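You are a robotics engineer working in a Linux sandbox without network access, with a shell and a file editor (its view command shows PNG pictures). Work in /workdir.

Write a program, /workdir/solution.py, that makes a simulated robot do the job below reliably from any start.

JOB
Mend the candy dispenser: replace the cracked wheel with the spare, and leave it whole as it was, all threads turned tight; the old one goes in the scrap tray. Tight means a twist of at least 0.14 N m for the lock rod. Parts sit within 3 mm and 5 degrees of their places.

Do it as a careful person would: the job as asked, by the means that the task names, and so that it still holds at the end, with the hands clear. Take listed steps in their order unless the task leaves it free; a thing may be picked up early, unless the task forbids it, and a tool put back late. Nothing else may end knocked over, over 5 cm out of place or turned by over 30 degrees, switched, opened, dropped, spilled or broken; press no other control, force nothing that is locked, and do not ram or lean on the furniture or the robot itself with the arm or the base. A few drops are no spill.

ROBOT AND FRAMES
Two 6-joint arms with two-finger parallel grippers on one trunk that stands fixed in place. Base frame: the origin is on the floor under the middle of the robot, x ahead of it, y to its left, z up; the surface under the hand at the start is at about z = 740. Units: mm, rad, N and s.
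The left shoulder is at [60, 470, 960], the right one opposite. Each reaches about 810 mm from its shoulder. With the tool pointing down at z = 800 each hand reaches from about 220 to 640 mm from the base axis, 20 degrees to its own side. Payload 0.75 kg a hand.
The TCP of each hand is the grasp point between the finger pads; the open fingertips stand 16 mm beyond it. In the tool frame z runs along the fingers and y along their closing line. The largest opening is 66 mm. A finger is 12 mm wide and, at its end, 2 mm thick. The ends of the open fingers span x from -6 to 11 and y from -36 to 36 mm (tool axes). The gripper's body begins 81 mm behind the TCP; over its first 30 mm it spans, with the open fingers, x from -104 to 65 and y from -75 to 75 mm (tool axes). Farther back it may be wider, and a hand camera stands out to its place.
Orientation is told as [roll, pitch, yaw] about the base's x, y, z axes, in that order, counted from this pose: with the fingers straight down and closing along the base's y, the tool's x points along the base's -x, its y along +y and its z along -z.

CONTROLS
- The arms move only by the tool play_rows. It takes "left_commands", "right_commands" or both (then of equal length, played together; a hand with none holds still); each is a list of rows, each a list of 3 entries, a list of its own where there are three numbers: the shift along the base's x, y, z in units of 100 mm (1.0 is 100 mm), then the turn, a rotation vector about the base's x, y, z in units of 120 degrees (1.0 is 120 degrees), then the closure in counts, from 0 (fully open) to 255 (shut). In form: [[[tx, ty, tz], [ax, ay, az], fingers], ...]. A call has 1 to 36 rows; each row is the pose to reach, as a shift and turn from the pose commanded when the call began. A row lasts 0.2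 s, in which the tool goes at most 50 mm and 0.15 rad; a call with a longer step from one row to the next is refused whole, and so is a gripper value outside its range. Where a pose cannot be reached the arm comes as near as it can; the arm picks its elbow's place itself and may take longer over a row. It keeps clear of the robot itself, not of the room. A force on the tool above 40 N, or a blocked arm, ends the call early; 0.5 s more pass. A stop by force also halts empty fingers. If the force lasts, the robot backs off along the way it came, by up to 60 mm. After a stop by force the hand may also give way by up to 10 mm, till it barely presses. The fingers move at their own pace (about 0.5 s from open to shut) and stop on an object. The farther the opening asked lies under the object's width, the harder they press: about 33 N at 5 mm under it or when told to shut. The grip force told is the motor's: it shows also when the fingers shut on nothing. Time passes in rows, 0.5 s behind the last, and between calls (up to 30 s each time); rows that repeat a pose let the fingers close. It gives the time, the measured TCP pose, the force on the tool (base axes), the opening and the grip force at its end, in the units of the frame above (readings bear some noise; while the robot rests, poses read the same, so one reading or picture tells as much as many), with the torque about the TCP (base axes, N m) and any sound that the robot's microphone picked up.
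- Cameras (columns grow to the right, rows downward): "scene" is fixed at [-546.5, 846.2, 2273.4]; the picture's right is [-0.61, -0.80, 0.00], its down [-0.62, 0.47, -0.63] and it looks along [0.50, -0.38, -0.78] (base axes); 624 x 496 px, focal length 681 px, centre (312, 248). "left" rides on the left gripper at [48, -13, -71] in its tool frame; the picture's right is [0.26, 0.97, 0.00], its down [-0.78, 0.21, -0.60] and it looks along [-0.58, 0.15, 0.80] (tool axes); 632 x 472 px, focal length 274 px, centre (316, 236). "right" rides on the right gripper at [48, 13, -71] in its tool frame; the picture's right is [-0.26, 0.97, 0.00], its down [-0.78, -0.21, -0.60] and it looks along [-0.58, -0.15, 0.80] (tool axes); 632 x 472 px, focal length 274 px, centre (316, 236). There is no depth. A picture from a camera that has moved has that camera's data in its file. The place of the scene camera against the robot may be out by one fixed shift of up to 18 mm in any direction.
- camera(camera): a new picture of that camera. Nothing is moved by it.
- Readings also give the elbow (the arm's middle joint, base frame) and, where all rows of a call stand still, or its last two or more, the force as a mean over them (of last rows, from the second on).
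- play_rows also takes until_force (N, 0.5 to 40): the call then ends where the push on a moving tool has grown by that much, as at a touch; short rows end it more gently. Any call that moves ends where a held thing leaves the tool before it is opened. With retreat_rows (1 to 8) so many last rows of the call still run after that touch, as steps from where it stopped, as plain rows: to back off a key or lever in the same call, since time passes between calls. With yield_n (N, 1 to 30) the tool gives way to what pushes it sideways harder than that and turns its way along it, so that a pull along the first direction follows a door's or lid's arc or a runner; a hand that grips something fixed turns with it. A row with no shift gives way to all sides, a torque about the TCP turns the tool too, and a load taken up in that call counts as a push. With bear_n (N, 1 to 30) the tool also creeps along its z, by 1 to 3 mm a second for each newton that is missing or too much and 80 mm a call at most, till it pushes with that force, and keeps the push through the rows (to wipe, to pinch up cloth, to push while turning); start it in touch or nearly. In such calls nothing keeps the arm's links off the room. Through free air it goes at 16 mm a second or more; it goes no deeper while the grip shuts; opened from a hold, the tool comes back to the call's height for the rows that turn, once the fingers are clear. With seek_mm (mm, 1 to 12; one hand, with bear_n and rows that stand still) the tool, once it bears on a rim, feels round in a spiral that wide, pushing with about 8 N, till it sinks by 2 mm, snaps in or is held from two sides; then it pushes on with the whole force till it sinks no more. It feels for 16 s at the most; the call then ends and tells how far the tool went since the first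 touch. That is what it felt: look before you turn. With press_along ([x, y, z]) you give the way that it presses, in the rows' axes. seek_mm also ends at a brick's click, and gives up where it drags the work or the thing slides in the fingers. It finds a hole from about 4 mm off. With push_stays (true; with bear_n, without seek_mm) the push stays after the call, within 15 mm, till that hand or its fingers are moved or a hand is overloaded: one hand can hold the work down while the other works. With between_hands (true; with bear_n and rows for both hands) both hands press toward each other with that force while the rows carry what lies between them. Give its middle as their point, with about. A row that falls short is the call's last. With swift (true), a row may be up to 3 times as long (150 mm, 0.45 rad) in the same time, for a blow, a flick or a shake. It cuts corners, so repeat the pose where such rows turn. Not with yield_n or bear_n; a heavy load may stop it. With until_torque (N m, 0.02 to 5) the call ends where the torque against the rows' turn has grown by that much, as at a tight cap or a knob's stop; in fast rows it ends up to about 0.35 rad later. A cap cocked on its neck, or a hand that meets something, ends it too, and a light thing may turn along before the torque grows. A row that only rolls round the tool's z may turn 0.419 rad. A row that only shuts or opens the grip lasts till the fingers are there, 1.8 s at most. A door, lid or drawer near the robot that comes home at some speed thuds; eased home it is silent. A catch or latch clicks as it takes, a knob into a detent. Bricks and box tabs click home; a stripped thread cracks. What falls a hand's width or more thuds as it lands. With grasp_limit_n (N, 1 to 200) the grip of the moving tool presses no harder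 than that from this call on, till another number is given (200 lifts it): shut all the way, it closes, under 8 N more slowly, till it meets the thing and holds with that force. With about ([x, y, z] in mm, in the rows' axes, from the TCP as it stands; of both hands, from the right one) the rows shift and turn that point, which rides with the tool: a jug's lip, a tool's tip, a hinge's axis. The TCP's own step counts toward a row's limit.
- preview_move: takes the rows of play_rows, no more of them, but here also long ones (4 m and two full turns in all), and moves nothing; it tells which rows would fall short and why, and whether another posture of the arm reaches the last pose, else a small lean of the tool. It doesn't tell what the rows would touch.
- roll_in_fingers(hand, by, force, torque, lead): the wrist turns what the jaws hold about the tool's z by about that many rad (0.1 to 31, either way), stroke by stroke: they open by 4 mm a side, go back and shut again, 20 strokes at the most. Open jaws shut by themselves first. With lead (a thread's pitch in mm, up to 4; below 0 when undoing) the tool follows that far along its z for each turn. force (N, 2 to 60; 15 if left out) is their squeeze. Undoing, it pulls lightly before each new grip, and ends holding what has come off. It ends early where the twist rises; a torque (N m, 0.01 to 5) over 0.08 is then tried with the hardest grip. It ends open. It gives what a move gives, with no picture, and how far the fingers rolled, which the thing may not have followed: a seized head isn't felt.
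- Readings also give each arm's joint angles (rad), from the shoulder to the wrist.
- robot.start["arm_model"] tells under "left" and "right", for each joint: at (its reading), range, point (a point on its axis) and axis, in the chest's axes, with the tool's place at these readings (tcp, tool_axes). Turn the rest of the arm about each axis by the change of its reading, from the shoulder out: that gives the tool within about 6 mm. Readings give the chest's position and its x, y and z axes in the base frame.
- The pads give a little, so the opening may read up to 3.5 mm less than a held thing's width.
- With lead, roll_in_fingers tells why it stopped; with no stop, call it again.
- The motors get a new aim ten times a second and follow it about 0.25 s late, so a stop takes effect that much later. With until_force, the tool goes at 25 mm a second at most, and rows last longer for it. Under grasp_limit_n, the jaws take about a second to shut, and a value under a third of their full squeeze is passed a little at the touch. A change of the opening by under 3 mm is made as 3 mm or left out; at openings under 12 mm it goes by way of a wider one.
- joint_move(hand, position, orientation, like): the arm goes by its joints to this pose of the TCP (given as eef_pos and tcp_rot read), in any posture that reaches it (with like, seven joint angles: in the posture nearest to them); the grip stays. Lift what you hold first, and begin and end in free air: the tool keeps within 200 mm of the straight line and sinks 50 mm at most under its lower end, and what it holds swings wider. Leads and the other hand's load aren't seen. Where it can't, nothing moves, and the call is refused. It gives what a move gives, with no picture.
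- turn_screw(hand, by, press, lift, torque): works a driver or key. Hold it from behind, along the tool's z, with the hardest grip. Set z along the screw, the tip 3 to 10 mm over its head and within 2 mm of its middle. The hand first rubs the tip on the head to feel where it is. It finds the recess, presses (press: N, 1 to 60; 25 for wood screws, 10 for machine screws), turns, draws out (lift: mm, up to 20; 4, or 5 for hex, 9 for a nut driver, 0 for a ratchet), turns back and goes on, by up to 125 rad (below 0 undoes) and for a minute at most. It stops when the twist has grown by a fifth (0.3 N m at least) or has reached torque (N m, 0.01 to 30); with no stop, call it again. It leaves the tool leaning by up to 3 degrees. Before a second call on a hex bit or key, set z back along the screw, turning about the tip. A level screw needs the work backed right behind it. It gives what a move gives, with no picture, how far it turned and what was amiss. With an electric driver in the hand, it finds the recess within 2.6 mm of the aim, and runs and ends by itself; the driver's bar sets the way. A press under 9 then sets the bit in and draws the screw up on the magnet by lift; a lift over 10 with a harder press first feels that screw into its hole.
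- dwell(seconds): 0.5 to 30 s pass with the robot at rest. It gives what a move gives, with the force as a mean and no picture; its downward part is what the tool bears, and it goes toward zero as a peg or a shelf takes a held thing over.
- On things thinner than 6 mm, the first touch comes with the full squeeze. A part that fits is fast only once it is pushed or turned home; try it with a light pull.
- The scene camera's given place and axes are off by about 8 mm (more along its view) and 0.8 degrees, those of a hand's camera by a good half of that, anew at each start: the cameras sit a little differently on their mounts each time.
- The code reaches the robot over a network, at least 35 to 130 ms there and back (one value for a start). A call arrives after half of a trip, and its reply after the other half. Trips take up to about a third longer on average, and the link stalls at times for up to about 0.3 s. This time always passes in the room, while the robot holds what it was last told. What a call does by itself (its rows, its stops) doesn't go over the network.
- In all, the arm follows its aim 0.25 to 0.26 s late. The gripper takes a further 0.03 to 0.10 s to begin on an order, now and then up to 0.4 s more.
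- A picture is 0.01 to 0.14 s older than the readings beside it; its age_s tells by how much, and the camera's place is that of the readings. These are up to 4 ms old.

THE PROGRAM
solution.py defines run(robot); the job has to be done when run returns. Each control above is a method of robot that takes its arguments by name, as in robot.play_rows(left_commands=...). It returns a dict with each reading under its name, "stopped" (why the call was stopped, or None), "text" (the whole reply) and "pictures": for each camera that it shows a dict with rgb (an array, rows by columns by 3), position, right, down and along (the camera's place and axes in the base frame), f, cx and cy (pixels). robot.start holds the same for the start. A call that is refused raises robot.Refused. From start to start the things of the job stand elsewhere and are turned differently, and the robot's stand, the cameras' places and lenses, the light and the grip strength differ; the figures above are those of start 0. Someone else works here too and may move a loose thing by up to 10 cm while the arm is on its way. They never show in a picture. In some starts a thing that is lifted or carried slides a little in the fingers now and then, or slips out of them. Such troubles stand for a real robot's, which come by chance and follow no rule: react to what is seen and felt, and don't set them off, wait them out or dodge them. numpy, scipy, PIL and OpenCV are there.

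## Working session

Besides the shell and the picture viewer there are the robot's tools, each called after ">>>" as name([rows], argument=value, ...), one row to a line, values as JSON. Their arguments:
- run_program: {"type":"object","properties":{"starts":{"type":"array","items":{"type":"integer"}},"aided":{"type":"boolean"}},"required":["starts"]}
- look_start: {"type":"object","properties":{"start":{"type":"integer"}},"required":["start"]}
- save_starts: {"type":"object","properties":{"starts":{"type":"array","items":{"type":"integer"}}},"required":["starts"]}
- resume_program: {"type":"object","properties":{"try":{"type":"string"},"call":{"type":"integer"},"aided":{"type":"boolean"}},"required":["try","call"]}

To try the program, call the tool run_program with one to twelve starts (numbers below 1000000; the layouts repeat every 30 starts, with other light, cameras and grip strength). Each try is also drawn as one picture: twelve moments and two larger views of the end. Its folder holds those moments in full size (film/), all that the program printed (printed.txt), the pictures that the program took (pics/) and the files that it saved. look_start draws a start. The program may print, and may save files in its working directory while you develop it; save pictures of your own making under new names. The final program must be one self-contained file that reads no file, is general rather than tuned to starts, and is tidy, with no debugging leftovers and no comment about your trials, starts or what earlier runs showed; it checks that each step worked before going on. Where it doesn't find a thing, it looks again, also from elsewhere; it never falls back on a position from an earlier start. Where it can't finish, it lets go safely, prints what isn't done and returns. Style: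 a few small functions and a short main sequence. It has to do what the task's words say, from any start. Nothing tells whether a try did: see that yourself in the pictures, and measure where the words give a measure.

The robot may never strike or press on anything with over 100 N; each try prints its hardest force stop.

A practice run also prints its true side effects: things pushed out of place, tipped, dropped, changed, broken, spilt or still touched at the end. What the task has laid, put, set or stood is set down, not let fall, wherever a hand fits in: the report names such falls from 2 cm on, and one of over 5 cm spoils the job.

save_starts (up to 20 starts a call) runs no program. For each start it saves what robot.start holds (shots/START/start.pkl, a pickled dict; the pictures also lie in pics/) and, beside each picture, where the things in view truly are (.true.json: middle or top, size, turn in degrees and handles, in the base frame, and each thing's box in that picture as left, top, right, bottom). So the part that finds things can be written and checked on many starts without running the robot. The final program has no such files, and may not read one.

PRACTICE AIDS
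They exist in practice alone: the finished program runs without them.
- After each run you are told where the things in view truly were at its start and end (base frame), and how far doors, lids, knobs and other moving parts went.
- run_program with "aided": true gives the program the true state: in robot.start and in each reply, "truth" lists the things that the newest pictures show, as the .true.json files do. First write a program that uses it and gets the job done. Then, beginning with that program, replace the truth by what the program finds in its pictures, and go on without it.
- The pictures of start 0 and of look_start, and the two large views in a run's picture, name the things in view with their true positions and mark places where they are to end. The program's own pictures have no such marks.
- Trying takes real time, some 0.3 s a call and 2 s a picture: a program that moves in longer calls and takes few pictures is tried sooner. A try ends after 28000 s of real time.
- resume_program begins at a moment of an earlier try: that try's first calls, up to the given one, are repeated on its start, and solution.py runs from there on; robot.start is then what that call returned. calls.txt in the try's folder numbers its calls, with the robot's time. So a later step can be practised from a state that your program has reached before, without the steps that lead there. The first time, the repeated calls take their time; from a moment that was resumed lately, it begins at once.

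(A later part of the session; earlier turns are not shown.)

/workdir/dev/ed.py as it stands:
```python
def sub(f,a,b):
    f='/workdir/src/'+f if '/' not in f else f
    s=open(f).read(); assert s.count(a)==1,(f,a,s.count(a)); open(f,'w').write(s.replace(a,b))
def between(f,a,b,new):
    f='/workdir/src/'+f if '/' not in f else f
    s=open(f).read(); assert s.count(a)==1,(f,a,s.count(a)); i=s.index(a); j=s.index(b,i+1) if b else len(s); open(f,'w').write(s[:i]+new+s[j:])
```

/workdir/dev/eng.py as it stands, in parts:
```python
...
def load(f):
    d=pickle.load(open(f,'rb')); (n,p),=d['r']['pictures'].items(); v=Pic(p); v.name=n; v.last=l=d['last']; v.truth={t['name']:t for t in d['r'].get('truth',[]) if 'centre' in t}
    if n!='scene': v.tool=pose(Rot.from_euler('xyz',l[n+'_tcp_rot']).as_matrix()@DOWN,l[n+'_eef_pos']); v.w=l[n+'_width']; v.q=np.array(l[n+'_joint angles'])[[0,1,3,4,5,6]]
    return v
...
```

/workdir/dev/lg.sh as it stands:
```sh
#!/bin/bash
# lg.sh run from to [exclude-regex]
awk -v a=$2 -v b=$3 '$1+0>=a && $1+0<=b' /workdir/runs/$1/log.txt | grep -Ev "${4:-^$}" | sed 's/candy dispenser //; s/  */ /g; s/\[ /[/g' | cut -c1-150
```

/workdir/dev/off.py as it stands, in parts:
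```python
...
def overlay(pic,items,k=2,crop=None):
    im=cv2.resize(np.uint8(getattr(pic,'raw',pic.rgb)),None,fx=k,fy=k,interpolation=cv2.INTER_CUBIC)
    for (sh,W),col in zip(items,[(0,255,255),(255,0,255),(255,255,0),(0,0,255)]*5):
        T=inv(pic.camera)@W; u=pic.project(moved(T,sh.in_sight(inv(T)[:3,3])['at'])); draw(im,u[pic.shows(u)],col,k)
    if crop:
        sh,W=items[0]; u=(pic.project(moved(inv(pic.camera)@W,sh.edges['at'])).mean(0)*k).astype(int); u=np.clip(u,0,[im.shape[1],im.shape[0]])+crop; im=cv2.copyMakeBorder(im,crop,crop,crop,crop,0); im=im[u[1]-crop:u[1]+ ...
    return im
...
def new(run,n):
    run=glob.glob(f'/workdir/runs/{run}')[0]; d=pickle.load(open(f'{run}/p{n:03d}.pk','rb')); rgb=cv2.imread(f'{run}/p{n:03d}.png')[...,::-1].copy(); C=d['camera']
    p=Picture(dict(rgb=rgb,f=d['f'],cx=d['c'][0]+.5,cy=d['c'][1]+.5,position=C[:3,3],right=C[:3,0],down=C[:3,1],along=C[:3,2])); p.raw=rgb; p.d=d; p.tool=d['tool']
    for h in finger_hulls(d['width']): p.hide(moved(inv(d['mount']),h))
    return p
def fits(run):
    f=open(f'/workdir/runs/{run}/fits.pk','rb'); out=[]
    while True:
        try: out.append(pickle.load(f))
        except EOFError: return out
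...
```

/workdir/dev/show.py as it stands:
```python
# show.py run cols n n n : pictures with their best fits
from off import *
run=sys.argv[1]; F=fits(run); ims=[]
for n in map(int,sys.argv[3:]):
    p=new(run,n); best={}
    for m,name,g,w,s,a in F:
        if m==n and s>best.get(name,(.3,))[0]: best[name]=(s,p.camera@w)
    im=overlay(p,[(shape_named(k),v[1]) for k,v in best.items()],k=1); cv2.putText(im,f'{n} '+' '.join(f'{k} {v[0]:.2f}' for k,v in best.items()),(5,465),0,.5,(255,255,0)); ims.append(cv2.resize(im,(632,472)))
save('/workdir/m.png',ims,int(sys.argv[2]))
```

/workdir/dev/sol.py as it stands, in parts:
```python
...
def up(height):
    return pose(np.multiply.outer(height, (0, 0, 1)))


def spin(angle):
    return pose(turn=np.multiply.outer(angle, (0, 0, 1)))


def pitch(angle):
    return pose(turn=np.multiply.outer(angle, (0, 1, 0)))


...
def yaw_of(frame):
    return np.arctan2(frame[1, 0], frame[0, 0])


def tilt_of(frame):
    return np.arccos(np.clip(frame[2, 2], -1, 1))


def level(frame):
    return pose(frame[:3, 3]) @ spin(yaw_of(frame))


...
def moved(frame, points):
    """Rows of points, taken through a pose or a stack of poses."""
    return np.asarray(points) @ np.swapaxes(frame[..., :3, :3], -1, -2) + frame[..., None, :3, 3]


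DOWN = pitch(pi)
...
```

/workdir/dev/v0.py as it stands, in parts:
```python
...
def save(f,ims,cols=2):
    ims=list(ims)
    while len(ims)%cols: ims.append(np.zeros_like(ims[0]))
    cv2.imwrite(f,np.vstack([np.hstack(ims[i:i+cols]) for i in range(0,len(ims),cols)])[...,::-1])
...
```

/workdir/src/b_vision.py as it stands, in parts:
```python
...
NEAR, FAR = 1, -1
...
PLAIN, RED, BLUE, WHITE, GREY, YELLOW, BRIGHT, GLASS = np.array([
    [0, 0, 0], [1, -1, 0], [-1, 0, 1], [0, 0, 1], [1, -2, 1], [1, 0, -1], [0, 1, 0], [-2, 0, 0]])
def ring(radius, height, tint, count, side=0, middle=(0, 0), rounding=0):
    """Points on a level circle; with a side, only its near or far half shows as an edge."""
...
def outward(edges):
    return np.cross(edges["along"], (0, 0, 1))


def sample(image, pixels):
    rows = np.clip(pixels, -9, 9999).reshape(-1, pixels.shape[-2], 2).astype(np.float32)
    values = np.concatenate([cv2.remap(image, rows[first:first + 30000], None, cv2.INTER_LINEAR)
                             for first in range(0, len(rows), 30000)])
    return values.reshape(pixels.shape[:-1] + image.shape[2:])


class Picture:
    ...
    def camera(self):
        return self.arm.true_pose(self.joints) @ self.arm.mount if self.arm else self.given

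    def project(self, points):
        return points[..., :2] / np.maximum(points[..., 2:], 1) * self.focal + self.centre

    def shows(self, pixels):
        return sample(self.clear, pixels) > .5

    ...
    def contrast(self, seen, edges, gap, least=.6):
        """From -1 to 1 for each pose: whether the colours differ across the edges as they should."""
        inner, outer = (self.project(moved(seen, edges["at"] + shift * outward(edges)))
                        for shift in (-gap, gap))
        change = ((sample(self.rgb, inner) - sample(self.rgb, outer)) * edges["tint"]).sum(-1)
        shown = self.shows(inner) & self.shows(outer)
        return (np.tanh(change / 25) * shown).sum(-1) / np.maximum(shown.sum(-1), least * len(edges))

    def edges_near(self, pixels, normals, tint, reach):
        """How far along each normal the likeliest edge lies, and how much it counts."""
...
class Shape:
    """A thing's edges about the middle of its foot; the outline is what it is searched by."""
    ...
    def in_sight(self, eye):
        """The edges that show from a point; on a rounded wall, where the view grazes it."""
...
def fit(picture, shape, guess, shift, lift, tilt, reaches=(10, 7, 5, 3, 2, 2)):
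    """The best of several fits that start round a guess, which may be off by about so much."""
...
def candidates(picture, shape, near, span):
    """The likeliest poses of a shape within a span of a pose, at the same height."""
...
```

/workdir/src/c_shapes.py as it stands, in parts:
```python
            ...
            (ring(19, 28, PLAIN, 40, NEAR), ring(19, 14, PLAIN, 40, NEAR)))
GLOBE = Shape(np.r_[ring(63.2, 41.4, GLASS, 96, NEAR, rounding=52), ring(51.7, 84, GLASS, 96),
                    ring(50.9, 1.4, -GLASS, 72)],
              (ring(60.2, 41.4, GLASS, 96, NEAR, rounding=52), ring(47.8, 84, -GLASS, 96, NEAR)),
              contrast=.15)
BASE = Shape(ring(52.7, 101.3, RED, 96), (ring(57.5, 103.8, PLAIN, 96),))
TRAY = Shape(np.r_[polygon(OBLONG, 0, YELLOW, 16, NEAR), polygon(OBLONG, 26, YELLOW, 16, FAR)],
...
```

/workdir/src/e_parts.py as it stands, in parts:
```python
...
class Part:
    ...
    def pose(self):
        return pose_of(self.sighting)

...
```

```bash
cd /workdir/dev && cat > held.py <<'E'
from off import *
import os
for run in sorted(os.listdir('/workdir/runs')):
    if not any(run.startswith(a) for a in sys.argv[1:]) or not os.path.exists(f'/workdir/runs/{run}/fits.pk'): continue
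    out=[]
    for m,name,g,w,s,a in fits(run):
        if a==(3,3,.05) and name[:4] in ('DISC','WHEE'):
            d=pickle.load(open(f'/workdir/runs/{run}/p{m:03d}.pk','rb'))
            y=[np.degrees(yaw_of(inv(d['mount']@x)@DOWN)) for x in (g,w)]
            out.append(f'{name[0]}{name.split("_")[1][0]}:{y[0]:.1f}>{y[1]:.1f}({s:.2f})')
    print(run,' '.join(out[:9]))
E
python3 held.py 028 029 030 032
```

```text
028_start13 DG:60.4>67.0(0.80) WR:-75.3>-76.2(0.78) WR:15.1>15.2(0.83) WR:15.2>15.4(0.69) WW:75.2>74.9(0.88) WW:-59.9>-60.2(0.79) WW:-60.2>-59.8(0.88) DG:59.9>68.3(0.77) DG:68.3>68.4(0.83)
028_start4 DG:29.9>22.2(0.93) WR:-104.8>-104.6(0.77)
029_start13 DG:60.2>66.4(0.81) WR:-75.1>-75.9(0.80) WR:14.8>15.2(0.80) WR:15.2>14.2(0.82) WR:14.2>14.0(0.82) WR:14.0>14.4(0.80) WR:14.4>14.6(0.86) WR:14.6>14.3(0.84) WR:14.3>14.2(0.82)
029_start4 DG:14.6>22.0(0.89) WR:-104.6>-104.5(0.77) WR:-0.3>-1.3(0.80) WR:-1.3>-0.2(0.86) WR:-0.2>-0.2(0.82) WR:-0.2>-0.3(0.79) WR:-0.3>-0.5(0.84) WR:-0.5>-0.8(0.81) WR:-0.8>-0.9(0.88)
030_start13 
030_start4 DG:14.8>22.1(0.91) WR:-104.9>-104.8(0.76) WR:-0.3>-1.1(0.81) WR:-1.1>-0.9(0.70) WW:-89.7>-91.0(0.85) DG:14.0>14.8(0.88)
032_start0 DG:-15.1>-22.0(0.88) WR:-15.3>-15.3(0.81) WR:74.6>73.5(0.84) WR:73.5>75.0(0.81) WW:-120.4>-121.0(0.87) DG:-15.0>-15.2(0.88) DG:-15.2>-15.5(0.86) DG:-15.5>-15.4(0.88)
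032_start1 DG:30.0>23.9(0.86) WR:-75.3>-75.9(0.87) WR:60.0>59.2(0.84) WR:59.2>59.1(0.84) WR:59.1>59.1(0.83) WR:59.1>59.3(0.86) WR:59.3>60.6(0.78) WR:60.6>59.2(0.84) WR:59.2>59.0(0.84)
032_start16 DG:60.3>67.0(0.87) WR:-60.6>-53.8(0.82) WR:-45.3>-51.6(0.82) WR:-51.6>-51.3(0.84) WR:-51.3>-51.3(0.84) WR:-51.3>-51.6(0.79) WR:-51.6>-51.5(0.84) WR:-51.5>-53.2(0.84) WR:-53.2>-53.4(0.83)
032_start2 DG:60.0>68.3(0.80) WR:-60.3>-60.1(0.85) WR:90.2>90.4(0.82) WR:90.4>89.0(0.80) WW:90.0>90.3(0.87) WW:90.4>90.6(0.90) WW:30.2>29.5(0.90) WW:-30.3>-29.4(0.89) WW:-90.2>-90.6(0.88)
032_start29 
032_start3 DG:74.5>67.0(0.87) WR:-45.6>-44.2(0.84) WR:134.9>134.6(0.91) WR:134.6>134.5(0.78) WR:134.5>134.2(0.81) WR:134.2>134.0(0.81) WR:134.0>134.8(0.82) WR:134.8>133.8(0.82) WR:133.8>134.4(0.77)
032_start5 DG:60.4>66.0(0.88) WR:-60.7>-60.6(0.90) WR:105.0>105.9(0.82) WR:105.9>105.9(0.85) WR:105.9>105.9(0.82) WR:105.9>106.0(0.79) WR:106.0>105.9(0.83) WR:105.9>105.9(0.84) WR:105.9>104.7(0.65)
032_start8 DG:0.1>-0.3(0.99) WR:135.2>135.7(0.78) WR:135.7>135.8(0.68) WW:-90.3>-90.4(0.85) DG:0.3>0.3(0.81) DG:0.3>0.3(0.82) DG:0.3>8.5(0.89) DG:8.5>8.6(0.85) DG:8.6>8.4(0.88)
```

```bash
cd /workdir; dev/lg.sh 032_start1 228 243 'plan' | cut -c1-125; echo; dev/lg.sh 032_start5 76 90 'plan' | cut -c1-125
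```

```text
228 561.6 jaws 41.3 40.9 [489.5 136.3 855.2][0.2 -0. ]y-52.4
229 564.1 go 5 [488.6 137.2 887.9][0.2 0.1]y-52.4 miss [-0.9 0.9 0.7]
229 564.1 locate left brush disc 
230 567.5 go 10 [467.1 153.8 961. ][-0.1 0.2]y-37.9 miss [-1. -0.7 -2. ]
231 569.0 jaws 66.0 66.0 [467.2 153.7 960.4][-0.1 0.2]y-37.7
232 569.0 PIC 60 left [467.2 153.7 960.4][-0.1 0.2]y-37.7 err [0.2 -0.4 -3.3 -1.3 0.3] 1.2
232 569.0 fit DISC_BRIGHT (0.86 [487.7 139.9 834.7][-0.4 0.2]y-81.1) d [-0.2 0.7 0.7] c1.00
232 569.0 sits_home brush disc 
232 569.0 sits_home -> True
232 569.0 put_back globe 
232 569.0 fetch left globe <1> 
232 569.0 locate left globe 
233 577.2 go 29 [595.5 461.4 902.3][0.2 0. ]y-0.6 miss [-0.2 0.1 0.3]
234 577.2 PIC 61 left [595.5 461.4 902.3][0.2 0. ]y-0.6 err [0.1 -0.3 -3.3 -1.4 0.3] 1.4
234 577.2 fit GLOBE (0.78 [620.9 460.6 740.1][-0.2 -0.5]y29.8) d [5.3 -0. 0.1] c0.40
234 577.2 pick left globe [27.7 42.1 89.5][0. -0.]y-30.0 
235 580.9 go 10 [623.4 509. 858.6][0.1 0.4]y-0.3 miss [-0.2 -0.6 -1.9]
236 580.9 PIC 62 left [623.4 509. 858.6][0.1 0.4]y-0.3 err [0.2 -0.4 -3.3 -1.3 0.4] 1.4
236 580.9 fit GLOBE (0.45 [619.9 461.3 731.9][-4.1 2.7]y29.8) d [4.4 -3.5 -8.1] c0.59
236 580.9 TROUBLE the globe is no longer where it was
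236 580.9 recover the globe is no longer where it was 
237 582.7 jaws 66.0 66.0 [623.3 509. 858.2][0.1 0.4]y-0.3
238 584.9 go 5 [624. 508.3 899.6][0.2 0.5]y-0.5 miss [0.8 -0.4 1.4]
239 586.0 put_back globe 
239 586.0 fetch left globe <1> 
239 586.0 locate left globe 
240 589.6 go 10 [595.4 460.7 905. ][-0. -0.1]y-0.7 miss [-0.3 0.1 3. ]
241 589.6 PIC 63 left [595.4 460.7 905. ][-0. -0.1]y-0.7 err [0.2 -0.4 -3.3 -1.3 0.4] 1.4
241 589.6 fit GLOBE (0.80 [620.5 460.2 740. ][-0.1 -0.3]y29.7) d [5. 0.4 0. ] c0.40
241 589.6 pick left globe [27.7 42.1 89.5][0. -0.]y-30.0 
242 593.1 go 10 [623.3 508.9 860.6][0.1 0.4]y-0.5 miss [-0.2 -0.7 0.4]
243 593.1 PIC 64 left [623.3 508.9 860.6][0.1 0.4]y-0.5 err [0.2 -0.3 -3.4 -1.3 0.6] 1.5
243 593.1 fit GLOBE (0.52 [618.8 462.3 733.8][-4.9 3.1]y29.6) d [3.6 -2.4 -6.2] c0.57
243 593.1 TROUBLE the globe is no longer where it was
243 593.1 recover the globe is no longer where it was 

 76 183.3 go 9 [466.8 340.5 876. ][-0.4 -0.1]y-14.6 miss [0.4 1. -0.5]
 76 183.3 set_aside globe 
 76 183.3 locate left globe 
 77 187.8 go 16 [452.4 157. 996.5][-0. 0.1]y-38.9 miss [3.1 0.8 0.5]
 78 189.2 jaws 66.0 66.1 [452.9 156.9 997.7][0. 0.1]y-38.9
 79 189.2 PIC 13 left [452.9 156.9 997.7][0. 0.1]y-38.9 err [0.3 -0.5 -2.2 0.1 -0.7] 1.8
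 79 189.2 fit DISC_BRIGHT (0.90 [468.2 141. 834.2][0.3 0. ]y-91.4) d [-0.6 0.5 0.2] c0.98
 79 189.2 fit GLOBE (0.55 [468.2 140.4 833.6][-0.1 0. ]y0.0) d [-0.1 -0.7 -0.4] c0.17
 79 189.2 pick left globe [27.7 42.1 89.5][0. -0.]y-30.0 
 80 193.1 go 9 [496.3 182.8 955.4][0.3 -0.1]y-29.7 miss [0.6 0.2 1.8]
 81 193.1 PIC 14 left [496.3 182.8 955.4][0.3 -0.1]y-29.7 err [0.3 -0.5 -2.2 0.1 -0.7] 1.8
 81 193.1 fit DISC_BRIGHT (0.96 [468.1 141. 834. ][0. 0.2]y-91.1) d [-0.2 -0. -0. ] c0.98
 81 193.1 fit GLOBE (0.50 [468.1 140.3 833.6][-0.1 0.4]y0.0) d [-0. -0.9 -0.4] c0.02
 81 193.1 TROUBLE the globe is no longer where it was
 81 193.1 recover the globe is no longer where it was 
 82 194.7 jaws 66.0 66.1 [495.6 183.1 954.3][0.1 0. ]y-29.7
 83 197.1 go 5 [495.3 183.5 987.7][-0.1 0.3]y-29.8 miss [-0.2 0.4 -6.6]
 84 198.0 set_aside globe 
 84 198.0 locate left globe 
 85 200.6 go 7 [448.9 157. 993.7][-0.3 0.1]y-38.6 miss [0.2 0.1 -2.3]
 86 200.6 PIC 15 left [448.9 157. 993.7][-0.3 0.1]y-38.6 err [0.3 -0.5 -2.2 0.1 -0.7] 1.8
 86 200.6 fit DISC_BRIGHT (0.95 [468.3 141. 834.1][0.3 0.1]y-91.4) d [0.1 -0.2 0.1] c0.96
 86 200.6 fit GLOBE (0.53 [468.3 140.3 833.6][-0.2 0.1]y0.0) d [-0.1 -0.7 -0.4] c0.19
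 86 200.6 pick left globe [27.7 42.1 89.5][0. -0.]y-30.0 
 87 204.4 go 9 [494.6 182.9 955. ][0.5 -0.2]y-30.2 miss [-1. 0.3 1.4]
 88 204.4 PIC 16 left [494.6 182.9 955. ][0.5 -0.2]y-30.2 err [0.3 -0.5 -2.2 0.1 -0.8] 1.7
 88 204.4 fit DISC_BRIGHT (0.95 [468.3 141.1 834.1][0.1 0.1]y-91.2) d [-0.1 0. 0.1] c0.98
 88 204.4 fit GLOBE (0.54 [468.3 140.4 833.7][-0.1 0.3]y0.0) d [-0.1 -0.8 -0.3] c0.07
 89 206.1 jaws 23.2 23.2 [494.2 183.4 954.1][0.3 -0.1]y-30.1
 90 208.5 go 6 [495.6 183.5 925.9][0.2 -0. ]y-30.1 miss [-0.3 0.6 2.8]
```

```bash
cd /workdir/dev && python3 show.py 032_start1 2 61 62 && cp ../m.png ../m1.png && python3 show.py 032_start5 2 13 14 && python3 -c "
import cv2,numpy as np
cv2.imwrite('../m.png',np.vstack([cv2.imread('../m1.png'),cv2.imread('../m.png')]))"
```

```text
(no output)
```

View /workdir/m.png

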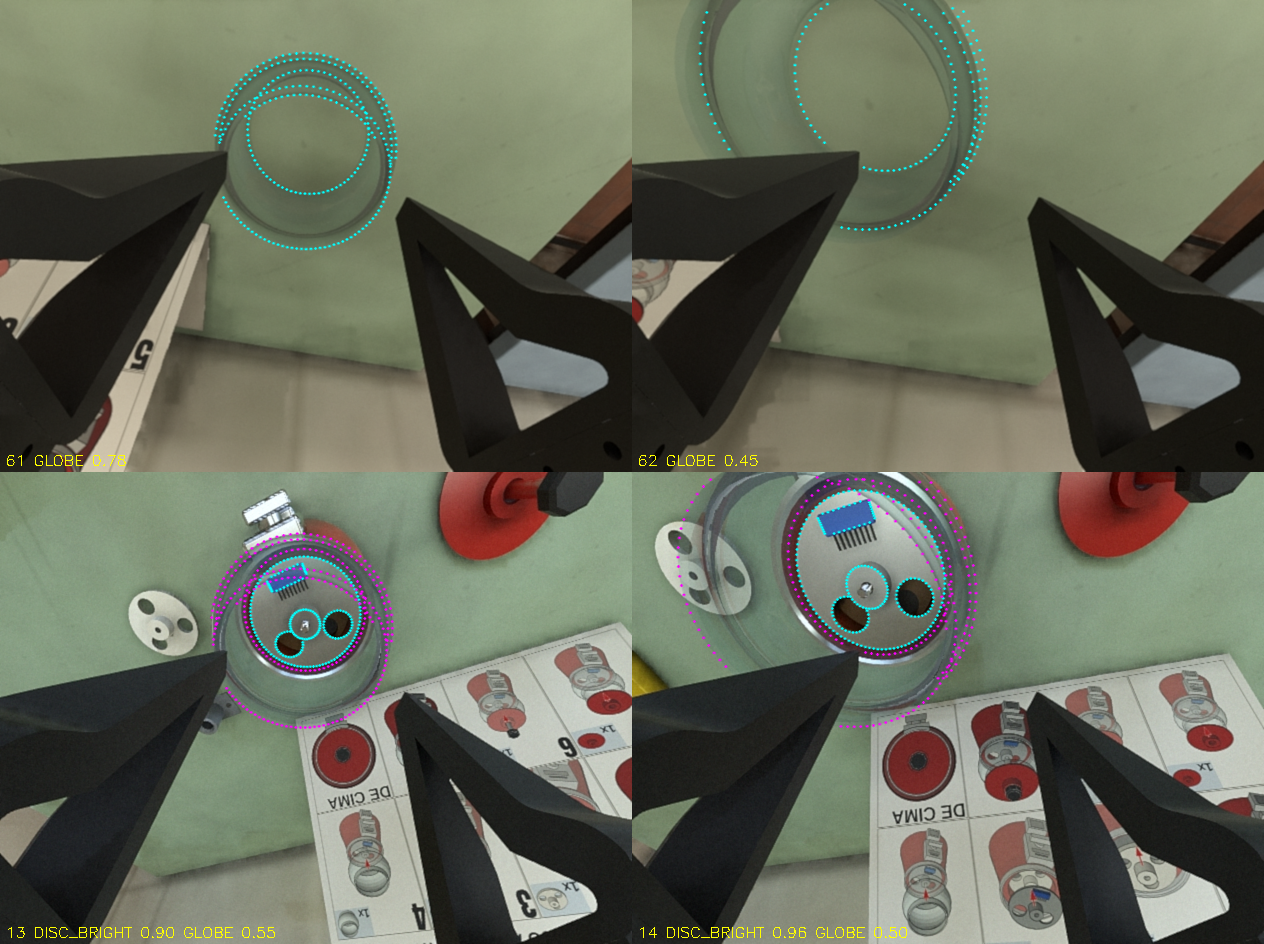

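```bash
cd /workdir/dev && cat > gl.py <<'E'
from off import *
import os
rings=dict(belly=ring(63.2, 41.4, GLASS, 96, NEAR, rounding=52),rimN=ring(51.7, 84, GLASS, 96,NEAR),rimF=ring(51.7, 84, GLASS, 96,FAR),foot=ring(50.9, 1.4, -GLASS, 72),bellyin=ring(60.2, 41.4, GLASS, 96, NEAR, rounding=52),inN=ring(47.8, 84, -GLASS, 96, NEAR),inF=ring(47.8, 84, GLASS, 96, FAR))
def rate(p,e,T):
    e=Shape(e).in_sight(inv(T)[:3,3])
    if len(e)<3: return '   -    '
    u=p.project(moved(T,e['at'])); k=p.shows(u); e=e[k]; u=u[k]
    if len(e)<3: return '   -    '
    t=p.project(moved(T,e['at']+.05*e['along']))-u; n=t[:,::-1]*(1,-1)/norm(t,axis=1)[:,None]; r,w=p.edges_near(u,n,e['tint'],2)
    return f'{np.mean((abs(r)<1)&(w>0)):.1f}/{np.median(w):.1f} '
print(list(rings))
for run in sorted(os.listdir('/workdir/runs')):
    if not any(run.startswith(a) for a in sys.argv[1:]) or not os.path.exists(f'/workdir/runs/{run}/fits.pk'): continue
    for m,name,g,w,s,a in fits(run):
        if name=='GLOBE' and m<60:
            p=new(run,m); print(f'{run[2:]:10s}',m,'seat' if a[0]==.7 else 'held' if a[0]==3 else 'tabl',f'{s:.2f}',*[rate(p,e,w) for e in rings.values()],(inv(g)@w)[:3,3].round(1),round(np.degrees(tilt_of(inv(g)@w)),1))
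E
python3 gl.py 029 030 032
```

```text
['belly', 'rimN', 'rimF', 'foot', 'bellyin', 'inN', 'inF']
9_start13  13 seat 0.76 0.9/1.0  0.4/0.6  0.9/1.0  0.6/0.6  1.0/1.0  0.6/1.0  0.5/1.0  [-1.1 -0.5 -0.1] 0.3
9_start13  14 seat 0.61 0.9/1.0  0.2/0.0  0.8/0.9  0.4/0.7  0.6/0.9  0.8/1.0  0.3/0.8  [-0.7 -0.1 -0.1] 0.2
9_start13  15 held 0.78 1.0/1.0  0.5/0.3  0.8/0.8  0.7/0.6  0.9/1.0  0.8/1.0  0.1/0.0  [ 0.9 -0.3 -0. ] 0.3
9_start4   13 seat 0.76 0.9/1.0  0.9/1.0  0.9/1.0  0.5/1.0  0.9/1.0  0.8/1.0  0.6/1.0  [-0.9 -0.2  0.3] 0.2
9_start4   14 seat 0.72 1.0/1.0  0.4/1.0  0.8/1.0  0.5/1.0  0.9/1.0  0.9/1.0  0.4/1.0  [-0.6 -0.   0.1] 0.1
9_start4   15 held 0.78 0.9/1.0  0.5/0.4  0.8/1.0  0.7/1.0  0.8/1.0  0.9/1.0  0.0/0.8  [ 3.1 -0.5 -0.5] 0.2
0_start4   13 seat 0.78 0.9/1.0  0.7/1.0  0.9/1.0  0.6/0.9  0.8/1.0  0.8/1.0  0.6/1.0  [-1.5 -0.9  0.2] 0.3
0_start4   14 seat 0.74 1.0/1.0  0.5/1.0  0.8/1.0  0.5/1.0  0.9/1.0  0.9/1.0  0.4/1.0  [-1.3 -0.9 -0.2] 0.1
0_start4   15 held 0.75 0.9/1.0  0.6/0.4  0.6/1.0  0.8/1.0  0.8/1.0  0.9/1.0  0.0/0.6  [ 2.4 -0.2 -0.4] 0.2
0_start4   34 tabl 0.83 1.0/1.0  0.2/0.3  0.9/1.0  0.8/1.0  1.0/1.0  0.9/1.0  0.4/1.0  [ 2.7 -2.8 -0.1] 0.2
0_start4   35 tabl 0.85 0.8/1.0  0.5/1.0  0.9/1.0  0.9/1.0  0.7/1.0  1.0/1.0  0.3/0.6  [ 3.5 -7.1 -0.5] 0.2
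0_start4   36 held 0.64 1.0/1.0  0.7/0.9  0.4/1.0  0.4/0.3  1.0/1.0  0.9/1.0  0.3/0.0  [ 2.9 -0.1  4. ] 0.3
0_start4   37 seat 0.73 0.9/1.0  0.6/1.0  0.9/1.0  0.4/1.0  1.0/1.0  0.8/1.0  0.6/1.0  [ 0.  -0.3  0.5] 0.1
2_start0   13 seat 0.70 0.9/1.0  0.5/1.0  0.9/1.0  0.3/0.6  1.0/1.0  0.7/1.0  0.5/1.0  [-0.1 -0.2 -0.3] 0.1
2_start0   14 seat 0.65 0.8/1.0  0.4/0.3  0.9/1.0  0.2/0.8  1.0/1.0  0.8/1.0  0.2/1.0  [ 0.2 -0.1 -0.4] 0.1
2_start0   15 held 0.67 1.0/1.0  0.5/0.4  0.2/0.3  0.7/1.0  1.0/1.0  0.6/1.0  0.3/0.0  [ 0.2  3.3 -3.6] 0.5
2_start1   13 seat 0.63 1.0/1.0  0.2/0.7  0.8/0.6  0.3/0.0  0.8/1.0  0.8/1.0  0.3/0.8  [-0.2  0.8 -0.4] 0.2
2_start1   14 seat 0.51 0.5/0.7  0.0/0.0  0.8/0.6  0.3/0.0  0.4/0.2  0.9/1.0  0.2/0.5  [-0.3  0.9 -1. ] 0.1
2_start1   15 held 0.64 0.8/1.0  0.5/0.3  0.2/0.2  0.6/0.7  0.9/1.0  0.9/1.0  0.1/0.0  [-0.5  1.8 -2.6] 0.6
2_start16  13 seat 0.64 0.8/1.0  0.4/0.8  0.6/0.8  0.4/0.5  0.9/1.0  0.8/1.0  0.4/1.0  [-0.4 -0.  -0.4] 0.2
2_start16  14 seat 0.58 1.0/1.0  0.1/0.0  0.7/0.8  0.3/0.4  0.8/1.0  0.8/1.0  0.3/0.9  [-0.2 -0.  -0.6] 0.1
2_start16  15 held 0.66 0.9/1.0  0.3/0.4  0.1/0.0  0.6/1.0  1.0/1.0  1.0/1.0  0.1/0.0  [ 2.4  1.8 -3.7] 0.7
2_start2   13 seat 0.70 0.8/1.0  0.3/0.5  0.8/0.9  0.6/0.5  0.9/1.0  0.7/1.0  0.5/1.0  [ 0.6 -0.6 -0.3] 0.2
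2_start2   14 seat 0.59 0.8/1.0  0.5/0.5  0.6/1.0  0.4/0.5  0.9/1.0  0.8/1.0  0.4/0.8  [ 0.6 -0.5 -0.2] 0.3
2_start2   15 held 0.62 0.7/1.0  0.5/0.4  0.3/0.0  0.5/1.0  0.8/1.0  1.0/1.0  0.1/0.0  [-1.4  1.3  1.6] 0.2
2_start3   13 seat 0.68 0.8/1.0  0.4/0.5  0.8/0.9  0.5/0.4  0.8/0.9  0.7/1.0  0.5/1.0  [ 0.2  0.6 -0.1] 0.2
2_start3   14 seat 0.60 0.4/0.9  0.4/0.9  0.8/1.0  0.5/0.5  0.6/0.9  0.8/1.0  0.3/0.9  [ 0.2  0.6 -0.3] 0.2
2_start3   15 held 0.71 1.0/1.0  0.1/0.5  0.5/0.8  0.6/0.8  1.0/1.0  1.0/1.0  0.3/0.3  [ 2.6 -0.8 -0.5] 0.7
2_start5   13 seat 0.55 0.8/1.0  0.1/0.7  0.6/1.0  0.2/0.0  0.8/1.0  0.6/1.0  0.4/0.9  [-0.1 -0.7 -0.4] 0.1
2_start5   14 seat 0.50 0.5/0.9  0.5/0.7  0.6/1.0  0.2/0.0  0.6/1.0  0.9/1.0  0.3/0.6  [-0.  -0.9 -0.4] 0.4
2_start5   15 seat 0.53 0.8/1.0  0.1/0.6  0.6/1.0  0.3/0.1  0.8/1.0  0.6/1.0  0.3/0.9  [-0.1 -0.7 -0.4] 0.2
2_start5   16 seat 0.54 0.6/1.0  0.5/0.5  0.7/1.0  0.3/0.2  0.6/1.0  0.9/1.0  0.3/0.5  [-0.1 -0.8 -0.3] 0.3
2_start5   17 held 0.68 1.0/1.0  0.1/0.3  0.6/0.8  0.6/0.6  1.0/1.0  1.0/1.0  0.3/0.3  [ 1.7  1.1 -0.2] 0.5
2_start8   13 seat 0.71 0.9/1.0  0.4/0.5  0.8/0.7  0.4/0.3  1.0/1.0  0.8/1.0  0.3/0.9  [0.1 0.5 0.1] 0.2
2_start8   14 seat 0.57 0.9/0.7  0.0/0.0  0.9/0.8  0.2/0.4  0.4/0.2  0.7/1.0  0.2/0.8  [ 0.3  0.7 -0.2] 0.2
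2_start8   15 held 0.66 0.8/1.0  0.3/0.0  0.2/0.0  0.7/0.8  0.9/1.0  1.0/1.0  0.1/0.0  [ 2.2 -0.2 -3.5] 0.5
```

```bash
cd /workdir/dev && cat > t.py <<'E'
from off import *
ims=[]
for run in ('032_start0','032_start8'):
    for m,name,g,w,s,a in fits(run):
        if name=='GLOBE' and a[0]==3:
            p=new(run,m); ims.append(p.raw); ims.append(overlay(p,[(GLOBE,p.camera@g),(GLOBE,p.camera@w)],k=1))
save('/workdir/m.png',ims,2)
E
python3 t.py
```

```text
(no output)
```

View /workdir/m.png

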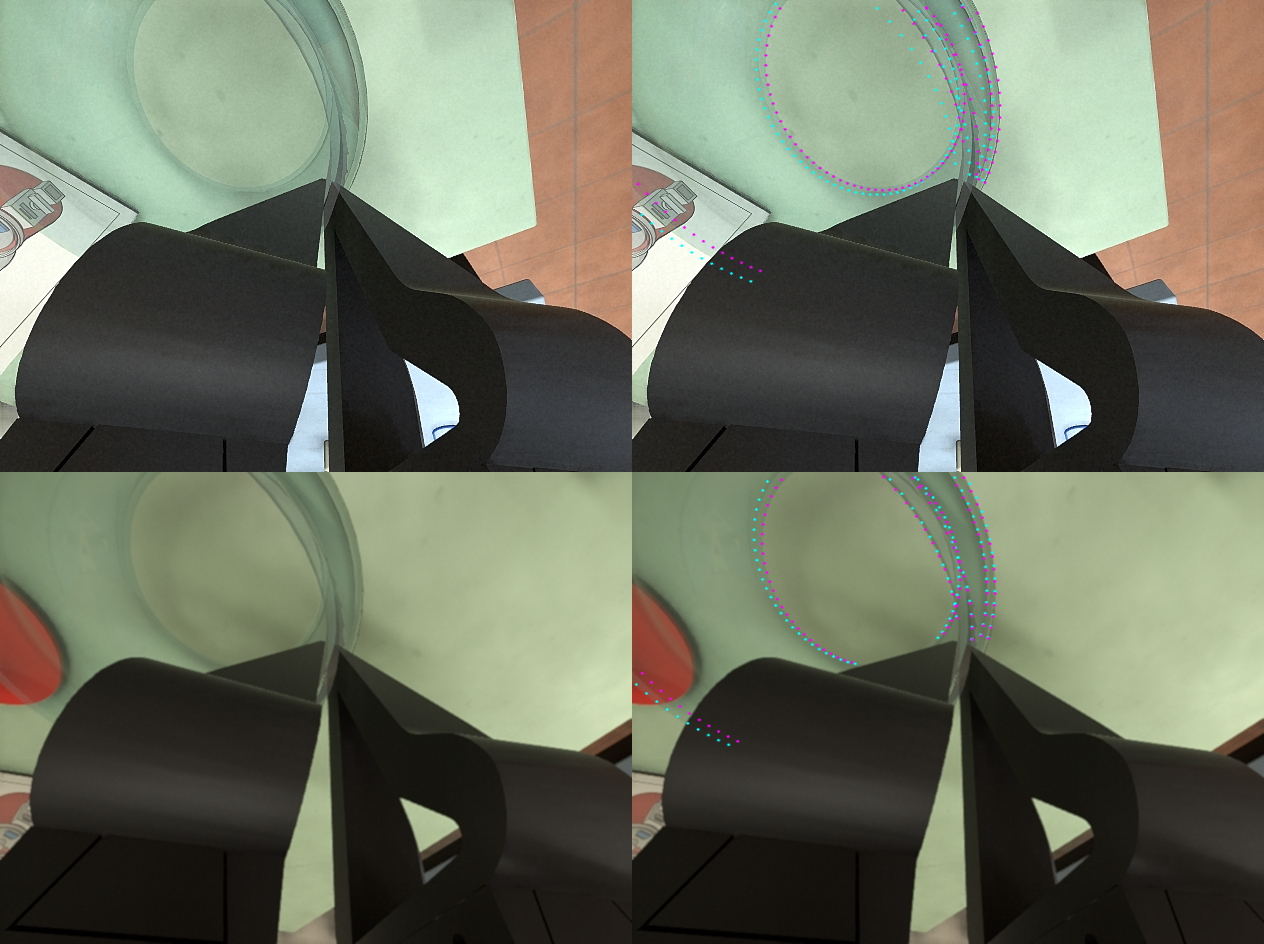

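```bash
cd /workdir/dev && cat > t.py <<'E'
from off import *
NOFOOT=Shape(np.r_[ring(63.2, 41.4, GLASS, 96, NEAR, rounding=52), ring(51.7, 84, GLASS, 96,FAR)],(ring(60.2, 41.4, GLASS, 96, NEAR, rounding=52), ring(47.8, 84, -GLASS, 96, NEAR)))
rs=np.arange(46,55.1,.5); print('          ',' '.join(f'{r:4.1f}' for r in rs))
for run in ('030_start4','032_start1','032_start0','032_start8','029_start13','032_start16','032_start2','032_start3','032_start5'):
    for m,name,g,w,s,a in fits(run):
        if name=='GLOBE' and a[0]!=.7 and s>.6 and m<64:
            p=new(run,m); W=p.camera@w; W[2,3]=(p.camera@g)[2,3]
            s,W=fit(p,NOFOOT,W,2,.2,.005,(5,3,2,2)); T=inv(p.camera)@W
            e=Shape(ring(51,0,GLASS,200,FAR)).in_sight(inv(T)[:3,3]); o=outward(e)
            u=p.project(moved(T,e['at']+ (rs[:,None,None]-51)*o)); k=p.shows(u).all(0)
            f=lambda d: sample(p.rgb,p.project(moved(T,e['at']+ (rs[:,None,None]-51+d)*o)))[:,k,0]
            print(run[8:],m,'held' if a[0]==3 else 'tabl',' '.join(f'{v:4.1f}' for v in np.median(f(-.4)-f(.4),1)),f'{s:.2f}')
E
python3 t.py
```

```text
           46.0 46.5 47.0 47.5 48.0 48.5 49.0 49.5 50.0 50.5 51.0 51.5 52.0 52.5 53.0 53.5 54.0 54.5 55.0
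t4 15 held -0.9 -0.6 -0.3  1.7  6.9  7.6  3.0  0.9 -0.3  0.6  3.2  3.2 -0.7 -2.3 -2.0 -2.5 -2.2 -2.0 -1.9 0.00
t4 34 tabl  0.3  0.2 -0.1 -0.1  0.0  0.5  1.7  1.8  2.2  3.3  4.3  4.6  2.7  0.4 -0.5 -1.5 -1.7 -1.4 -1.2 0.94
t4 35 tabl  1.7  1.6  1.8  2.1  4.8  4.9  3.8  2.6  1.9  3.1  5.6  5.9  2.9  0.0 -0.3 -0.9 -1.0 -1.0 -0.9 0.87
t4 36 held -3.8 -0.4  4.0  6.9  6.6  3.1  0.7 -0.1  1.7  2.5  1.8  1.1  0.7 -0.4 -0.4 -1.1 -1.6 -1.8 -1.7 0.00
t1 15 held  0.1  0.3  0.3  0.5  0.5  0.9  1.4  3.2  4.9  4.7  2.2  0.6 -0.4  0.1  0.3  0.3 -0.2 -0.6 -0.6 0.00
t1 61 tabl  0.5  0.8  1.1  1.6  2.1  2.2  2.2  1.8  1.6  1.7  1.8  1.7  1.2  0.3 -0.1 -0.4 -0.5 -0.6 -0.7 0.95
t1 63 tabl  0.6  0.9  1.4  1.9  2.5  2.5  2.4  2.1  1.8  1.9  2.0  1.9  1.5  0.4 -0.2 -0.5 -0.6 -0.7 -0.7 0.96
t0 15 held -0.2 -0.0  0.8  2.9  3.0  0.9  2.0  7.7  7.1  3.7  0.1 -0.2 -0.1 -0.2 -0.0 -1.1 -1.7 -1.5 -1.8 0.00
t8 15 held -0.5 -0.4 -0.2 -0.1  0.3  1.1  3.5  5.1  5.2  3.2  1.0 -0.1  0.2  0.4  0.1 -0.5 -1.1 -1.1 -0.7 0.00
t13 15 held -0.3 -0.2  0.1  1.5  4.4  5.3  3.4  1.4  0.5  0.6  2.2  2.7  0.3 -0.7 -1.1 -1.3 -1.3 -1.2 -0.9 0.85
t16 15 held -0.3 -0.1 -0.0  0.3  0.9  1.3  4.8  7.5  6.2  2.4 -0.1 -0.5  0.4  0.4 -0.4 -0.9 -1.1 -1.0 -0.7 0.00
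t2 15 held -0.2 -0.1 -0.2 -0.2 -0.2 -0.2 -0.3 -0.2  0.3  0.7  0.9  1.3  1.4  2.4  1.7  1.9  1.8  0.6 -0.0 0.68
t3 15 held -0.1  0.2  1.1  3.7  7.3  6.4  2.6 -0.2 -0.7  0.8  2.6  2.0 -0.4 -1.1 -1.3 -1.4 -1.3 -1.5 -1.3 0.00
t5 17 held -0.2 -0.1  0.6  2.2  5.0  5.8  4.2  1.7 -0.0  0.2  2.2  2.2  0.5 -0.7 -1.1 -0.8 -0.9 -0.9 -1.0 0.89
```

```bash
cd /workdir/dev && python3 - <<'E'
from ed import *
between('c_shapes.py','GLOBE = Shape(','BASE = Shape(','''GLASS_RIM = np.r_[ring(63.2, 41.4, GLASS, 96, NEAR, rounding=52), ring(51.7, 84, GLASS, 96, FAR)]
GLASS_INSIDE = ring(60.2, 41.4, GLASS, 96, NEAR, rounding=52), ring(47.8, 84, -GLASS, 96, NEAR)
GLOBE = Shape(np.r_[GLASS_RIM, ring(48.3, 0, -GLASS, 96)],
              (*GLASS_INSIDE, ring(51.3, 0, -GLASS, 48, FAR)), contrast=.15)
SEATED_GLOBE = Shape(GLASS_RIM, GLASS_INSIDE)
''')
sub('f_bench.py','[GLOBE]','[GLOBE, SEATED_GLOBE]')
E
cat > t.py <<'E'
from off import *
import os
for run in sorted(os.listdir('/workdir/runs')):
    if not any(run.startswith(a) for a in sys.argv[1:]) or not os.path.exists(f'/workdir/runs/{run}/fits.pk'): continue
    for m,name,g,w,s0,a in fits(run):
        if 'GLOBE' in name and m<65:
            p=new(run,m); G=p.camera@g; sh=SEATED_GLOBE if a[0]==.7 else GLOBE
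            s,W=fit(p,sh,G,*a); extra=''
            if a[0]==.7: extra='cocked '+' '.join('%.2f'%fit(p,sh,G@spin(t)@up(4)@pitch(.08),*a)[0] for t in (0,1.5,3,4.5))+' high %.2f'%fit(p,sh,G@up(-9),*a)[0]
            if a[0]==4: extra='c %.2f '%p.contrast(inv(p.camera)@W,sh.outline,4)+str([(c-W)[:2,3].round(0) for c in candidates(p,sh,level(W)@pose((2,2,0)),130)[:1]])
            print(f'{run[2:]:10s}',m,'seat' if a[0]==.7 else 'held' if a[0]==3 else 'tabl',f'{s0:.2f} {s:.2f}',(inv(G)@W)[:3,3].round(1),round(np.degrees(tilt_of(inv(G)@W)),1),extra)
E
python3 t.py 029 030 032
```

```text
9_start13  13 seat 0.76 0.87 [-1.2 -0.5 -0.1] 0.1 cocked 0.38 0.38 0.85 0.65 high 0.54
9_start13  14 seat 0.61 0.79 [-0.9 -0.2 -0. ] 0.1 cocked 0.30 0.55 0.41 0.38 high 0.60
9_start13  15 held 0.78 0.82 [ 0.9 -0.4  0. ] 0.4 
9_start4   13 seat 0.76 0.84 [-1.  -0.1  0.2] 0.1 cocked 0.40 0.50 0.79 0.47 high 0.63
9_start4   14 seat 0.72 0.89 [-0.8  0.1 -0. ] 0.1 cocked 0.38 0.57 0.53 0.49 high 0.62
9_start4   15 held 0.78 0.79 [ 3.  -0.5 -0.5] 0.2 
0_start4   13 seat 0.78 0.86 [-1.9 -0.9  0.2] 0.2 cocked 0.37 0.44 0.78 0.61 high 0.62
0_start4   14 seat 0.74 0.89 [-1.5 -0.8 -0.3] 0.1 cocked 0.38 0.51 0.50 0.46 high 0.64
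0_start4   15 held 0.75 0.73 [ 2.4 -0.3 -0.2] 0.2 
0_start4   34 tabl 0.83 0.76 [ 2.8 -2.8  0.1] 0.3 c 0.56 [array([1., 3.])]
0_start4   35 tabl 0.85 0.75 [ 3.6 -7.2 -0.5] 0.3 c 0.45 [array([-4.,  3.])]
0_start4   36 held 0.64 0.76 [ 3.3  0.6 -0. ] 0.4 
0_start4   37 seat 0.73 0.88 [-0.1 -0.3  0.4] 0.1 cocked 0.38 0.52 0.52 0.70 high 0.57
2_start0   13 seat 0.70 0.88 [-0.  -0.3 -0.3] 0.1 cocked 0.40 0.41 0.50 0.41 high 0.54
2_start0   14 seat 0.65 0.88 [ 0.2 -0.  -0.4] 0.0 cocked 0.36 0.52 0.42 0.41 high 0.59
2_start0   15 held 0.67 0.88 [-0.9  2.8 -0. ] 0.3 
2_start1   13 seat 0.63 0.84 [-0.2  0.9 -0.3] 0.2 cocked 0.31 0.53 0.49 0.36 high 0.61
2_start1   14 seat 0.51 0.66 [-0.4  1.  -0.8] 0.1 cocked 0.27 0.39 0.38 0.25 high 0.46
2_start1   15 held 0.64 0.85 [-1.   0.9  1. ] 0.9 
2_start1   61 tabl 0.78 0.82 [ 4.6 -2.7  0.2] 0.6 c 0.50 [array([-4., -2.])]
2_start1   62 tabl 0.45 0.88 [ 2.1 -6.4 -0.3] 0.3 c 0.53 [array([-4.,  3.])]
2_start1   63 tabl 0.80 0.80 [ 4.6 -2.1  0.2] 0.5 c 0.51 [array([-4., -2.])]
2_start1   64 tabl 0.52 0.83 [ 2.2 -6.3 -0.3] 0.6 c 0.56 [array([-4.,  3.])]
2_start16  13 seat 0.64 0.75 [-0.3  0.1 -0.2] 0.2 cocked 0.38 0.50 0.47 0.40 high 0.53
2_start16  14 seat 0.58 0.78 [-0.1  0.1 -0.6] 0.1 cocked 0.35 0.45 0.52 0.45 high 0.58
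2_start16  15 held 0.66 0.77 [2.3 0.9 0.3] 0.1 
2_start2   13 seat 0.70 0.81 [ 0.5 -0.7 -0.3] 0.1 cocked 0.51 0.51 0.49 0.37 high 0.52
2_start2   14 seat 0.59 0.73 [ 0.6 -0.5 -0.2] 0.2 cocked 0.35 0.45 0.45 0.40 high 0.61
2_start2   15 held 0.62 0.78 [-1.8  0.4  5.6] 0.6 
2_start3   13 seat 0.68 0.79 [ 0.2  0.6 -0.1] 0.2 cocked 0.38 0.51 0.53 0.36 high 0.54
2_start3   14 seat 0.60 0.62 [ 0.1  0.8 -0.1] 0.1 cocked 0.34 0.54 0.47 0.38 high 0.55
2_start3   15 held 0.71 0.87 [ 2.6 -0.9 -0.4] 0.7 
2_start5   13 seat 0.55 0.72 [-0.1 -0.8 -0.3] 0.2 cocked 0.41 0.44 0.45 0.52 high 0.48
2_start5   14 seat 0.50 0.67 [-0.2 -0.9 -0.4] 0.3 cocked 0.31 0.43 0.41 0.35 high 0.48
2_start5   15 seat 0.53 0.69 [-0.1 -0.9 -0.4] 0.3 cocked 0.39 0.40 0.45 0.52 high 0.51
2_start5   16 seat 0.54 0.67 [-0.2 -0.8 -0.3] 0.3 cocked 0.31 0.36 0.40 0.35 high 0.47
2_start5   17 held 0.68 0.84 [ 1.8  1.1 -0.1] 0.4 
2_start8   13 seat 0.71 0.88 [0.1 0.5 0.1] 0.2 cocked 0.32 0.35 0.44 0.36 high 0.53
2_start8   14 seat 0.57 0.76 [ 0.3  0.8 -0.2] 0.1 cocked 0.25 0.43 0.40 0.23 high 0.37
2_start8   15 held 0.66 0.72 [ 1.5 -0.9  0.2] 0.5 
```

```bash
cd /workdir && grep -n -A16 "set_down left" runs/032_start2/log.txt | sed -n '19,36p' | sed 's/  */ /g' | cut -c1-130; dev/lg.sh 032_start2 150 178 | cut -c1-130
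```

```text
151 363.6 go 34 [299. -72.2 874.9][0.3 -0.8]y-66.4 miss [-10.2 24.9 3.9]
152 365.0 jaws 66.0 65.9 [300.4 -73.1 879.1][0.5 -1.2]y-66.3
153 365.0 PIC 29 left [300.4 -73.1 879.1][0.5 -1.2]y-66.3 err [-0. -0.1 -0.2 1.4 1.2] 0.5
153 365.0 fit WHEEL_WHITE (0.87 [306.3 -124.7 738.9][-0.1 0.1]y-26.9) d [-3. 0.2 -1.1] c0.83
153 365.0 plan left spare wheel <3> 
153 365.0 TROUBLE the spare wheel is out of reach
153 365.0 recover the spare wheel is out of reach 
154 366.8 jaws 66.0 65.9 [300.6 -72.7 880.9][0.5 -1.3]y-66.3
155 369.0 go 5 [295.4 -61.4 920.2][0.4 -0.8]y-66.4 miss [-4.8 10.4 -0.7]
156 369.8 put_back spare wheel 
156 369.8 fetch left spare wheel <3> 
156 369.8 plan left spare wheel <3> 
156 369.8 set_aside spare wheel right {'handover': True}
156 369.8 locate right spare wheel 
157 377.2 go 31 [229.9 470.2 1069.7][0.2 0.1]y-0.1 miss [-0.1 0.2 -0.3]
158 384.6 go 29 [291.5 -145.8 871.6][0.1 -0.2]y54.9 miss [-0.1 -0.9 0.6]
159 386.0 jaws 66.0 65.8 [292.2 -145.6 871.1][0.1 0.1]y54.9
160 386.0 PIC 30 right [292.2 -145.6 871.1][0.1 0.1]y54.9 err [0.1 -0.6 2.2 -2.1 -0.5] 0.8
160 386.0 fit WHEEL_WHITE (0.75 [318.9 -120.1 739.8][-0.2 -0.2]y-26.9) d [-2.3 -0.6 -0.2] c0.87
160 386.0 plan right spare wheel <1026> <1026> 
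160 386.0 plan -> ([0. 3. 26.][0. 0.]y90.0 [300. -120. 740.][0. 0.]y-26.9)
160 386.0 pick right spare wheel [0. 3. 26.][0. 0.]y90.0 
161 389.9 go 10 [321.9 -118.2 796.8][0.4 0.4]y63.5 miss [1.9 -0.6 -1. ]
162 389.9 PIC 31 right [321.9 -118.2 796.8][0.4 0.4]y63.5 err [0.1 -0.6 2.2 -2.1 -0.5] 1.0
162 389.9 fit WHEEL_WHITE (0.88 [318.9 -119.9 740.3][-0. 0.1]y-26.9) d [0.1 0.3 0.3] c0.80
163 391.5 jaws 41.3 41.8 [321.8 -117.5 795.9][0.4 0.4]y63.4
164 393.8 go 6 [320.9 -116.5 765.5][0.3 0.3]y63.4 miss [0.6 0.4 -0.7]
165 395.2 TRUE spare [312. -125. 751. -27. 0.]
165 395.2 jaws 0 22.8 [321.1 -116.4 765.3][0.2 0.4]y63.5
165 395.2 set_down right [300. -120. 740.][0. 0.]y-26.9 
166 398.0 TRUE spare [294. -125. 780. -27. 0.]
166 398.0 go 7 [302.6 -116.9 794.3][0.3 0.3]y63.5 miss [0.4 -0.1 -0.8]
167 398.0 PIC 32 right [302.6 -116.9 794.3][0.3 0.3]y63.5 err [0.2 -0.6 2.3 -2.1 -0.5] 1.0
167 398.0 fit WHEEL_WHITE (0.90 [300.9 -120.4 768.9][0.2 0.1]y-27.0) d [0.4 -0.3 -0.3] c0.74
168 400.9 TRUE spare [293. -125. 751. -27. 0.]
168 400.9 go 8 [302.4 -116.6 765.2][0.3 0.2]y63.4 miss [0.7 -0. 1.8]
169 402.3 jaws 41.3 41.8 [302.4 -115.8 765.3][0.2 0.5]y63.3
170 404.5 go 5 [302.9 -115.3 798.3][0.4 0.7]y63.5 miss [0.6 0.7 1. ]
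170 404.5 locate left spare wheel 
172 413.1 go 33 [228.9 -468.7 1070.3][0. 0.]y0.0 miss [-1.1 1.3 0.3]
174 421.8 go 34 [282.2 -78.9 871.1][0.1 -0.1]y-68.0 miss [-9. 18.1 0.1]
175 421.8 PIC 33 left [282.2 -78.9 871.1][0.1 -0.1]y-68.0 err [-0.1 -0. -0.2 1.5 1.2] -0.2
175 421.8 fit WHEEL_WHITE (0.91 [287.6 -125. 739. ][-0.2 0.2]y-27.2) d [1.9 0.1 -1. ] c0.82
175 421.8 plan left spare wheel <3> 
175 421.8 TROUBLE the spare wheel is out of reach
175 421.8 recover the spare wheel is out of reach 
176 423.3 jaws 66.0 65.9 [282.5 -78.9 871.8][0.2 -0.2]y-68.0
177 425.7 go 5 [278.1 -66.7 911. ][0.1 0.1]y-67.9 miss [-4.3 12. -0.8]
178 426.6 put_back spare wheel 
178 426.6 fetch left spare wheel <3> 
178 426.6 plan left spare wheel <3> 
178 426.6 set_aside spare wheel right {'handover': True}
178 426.6 locate right spare wheel 
```

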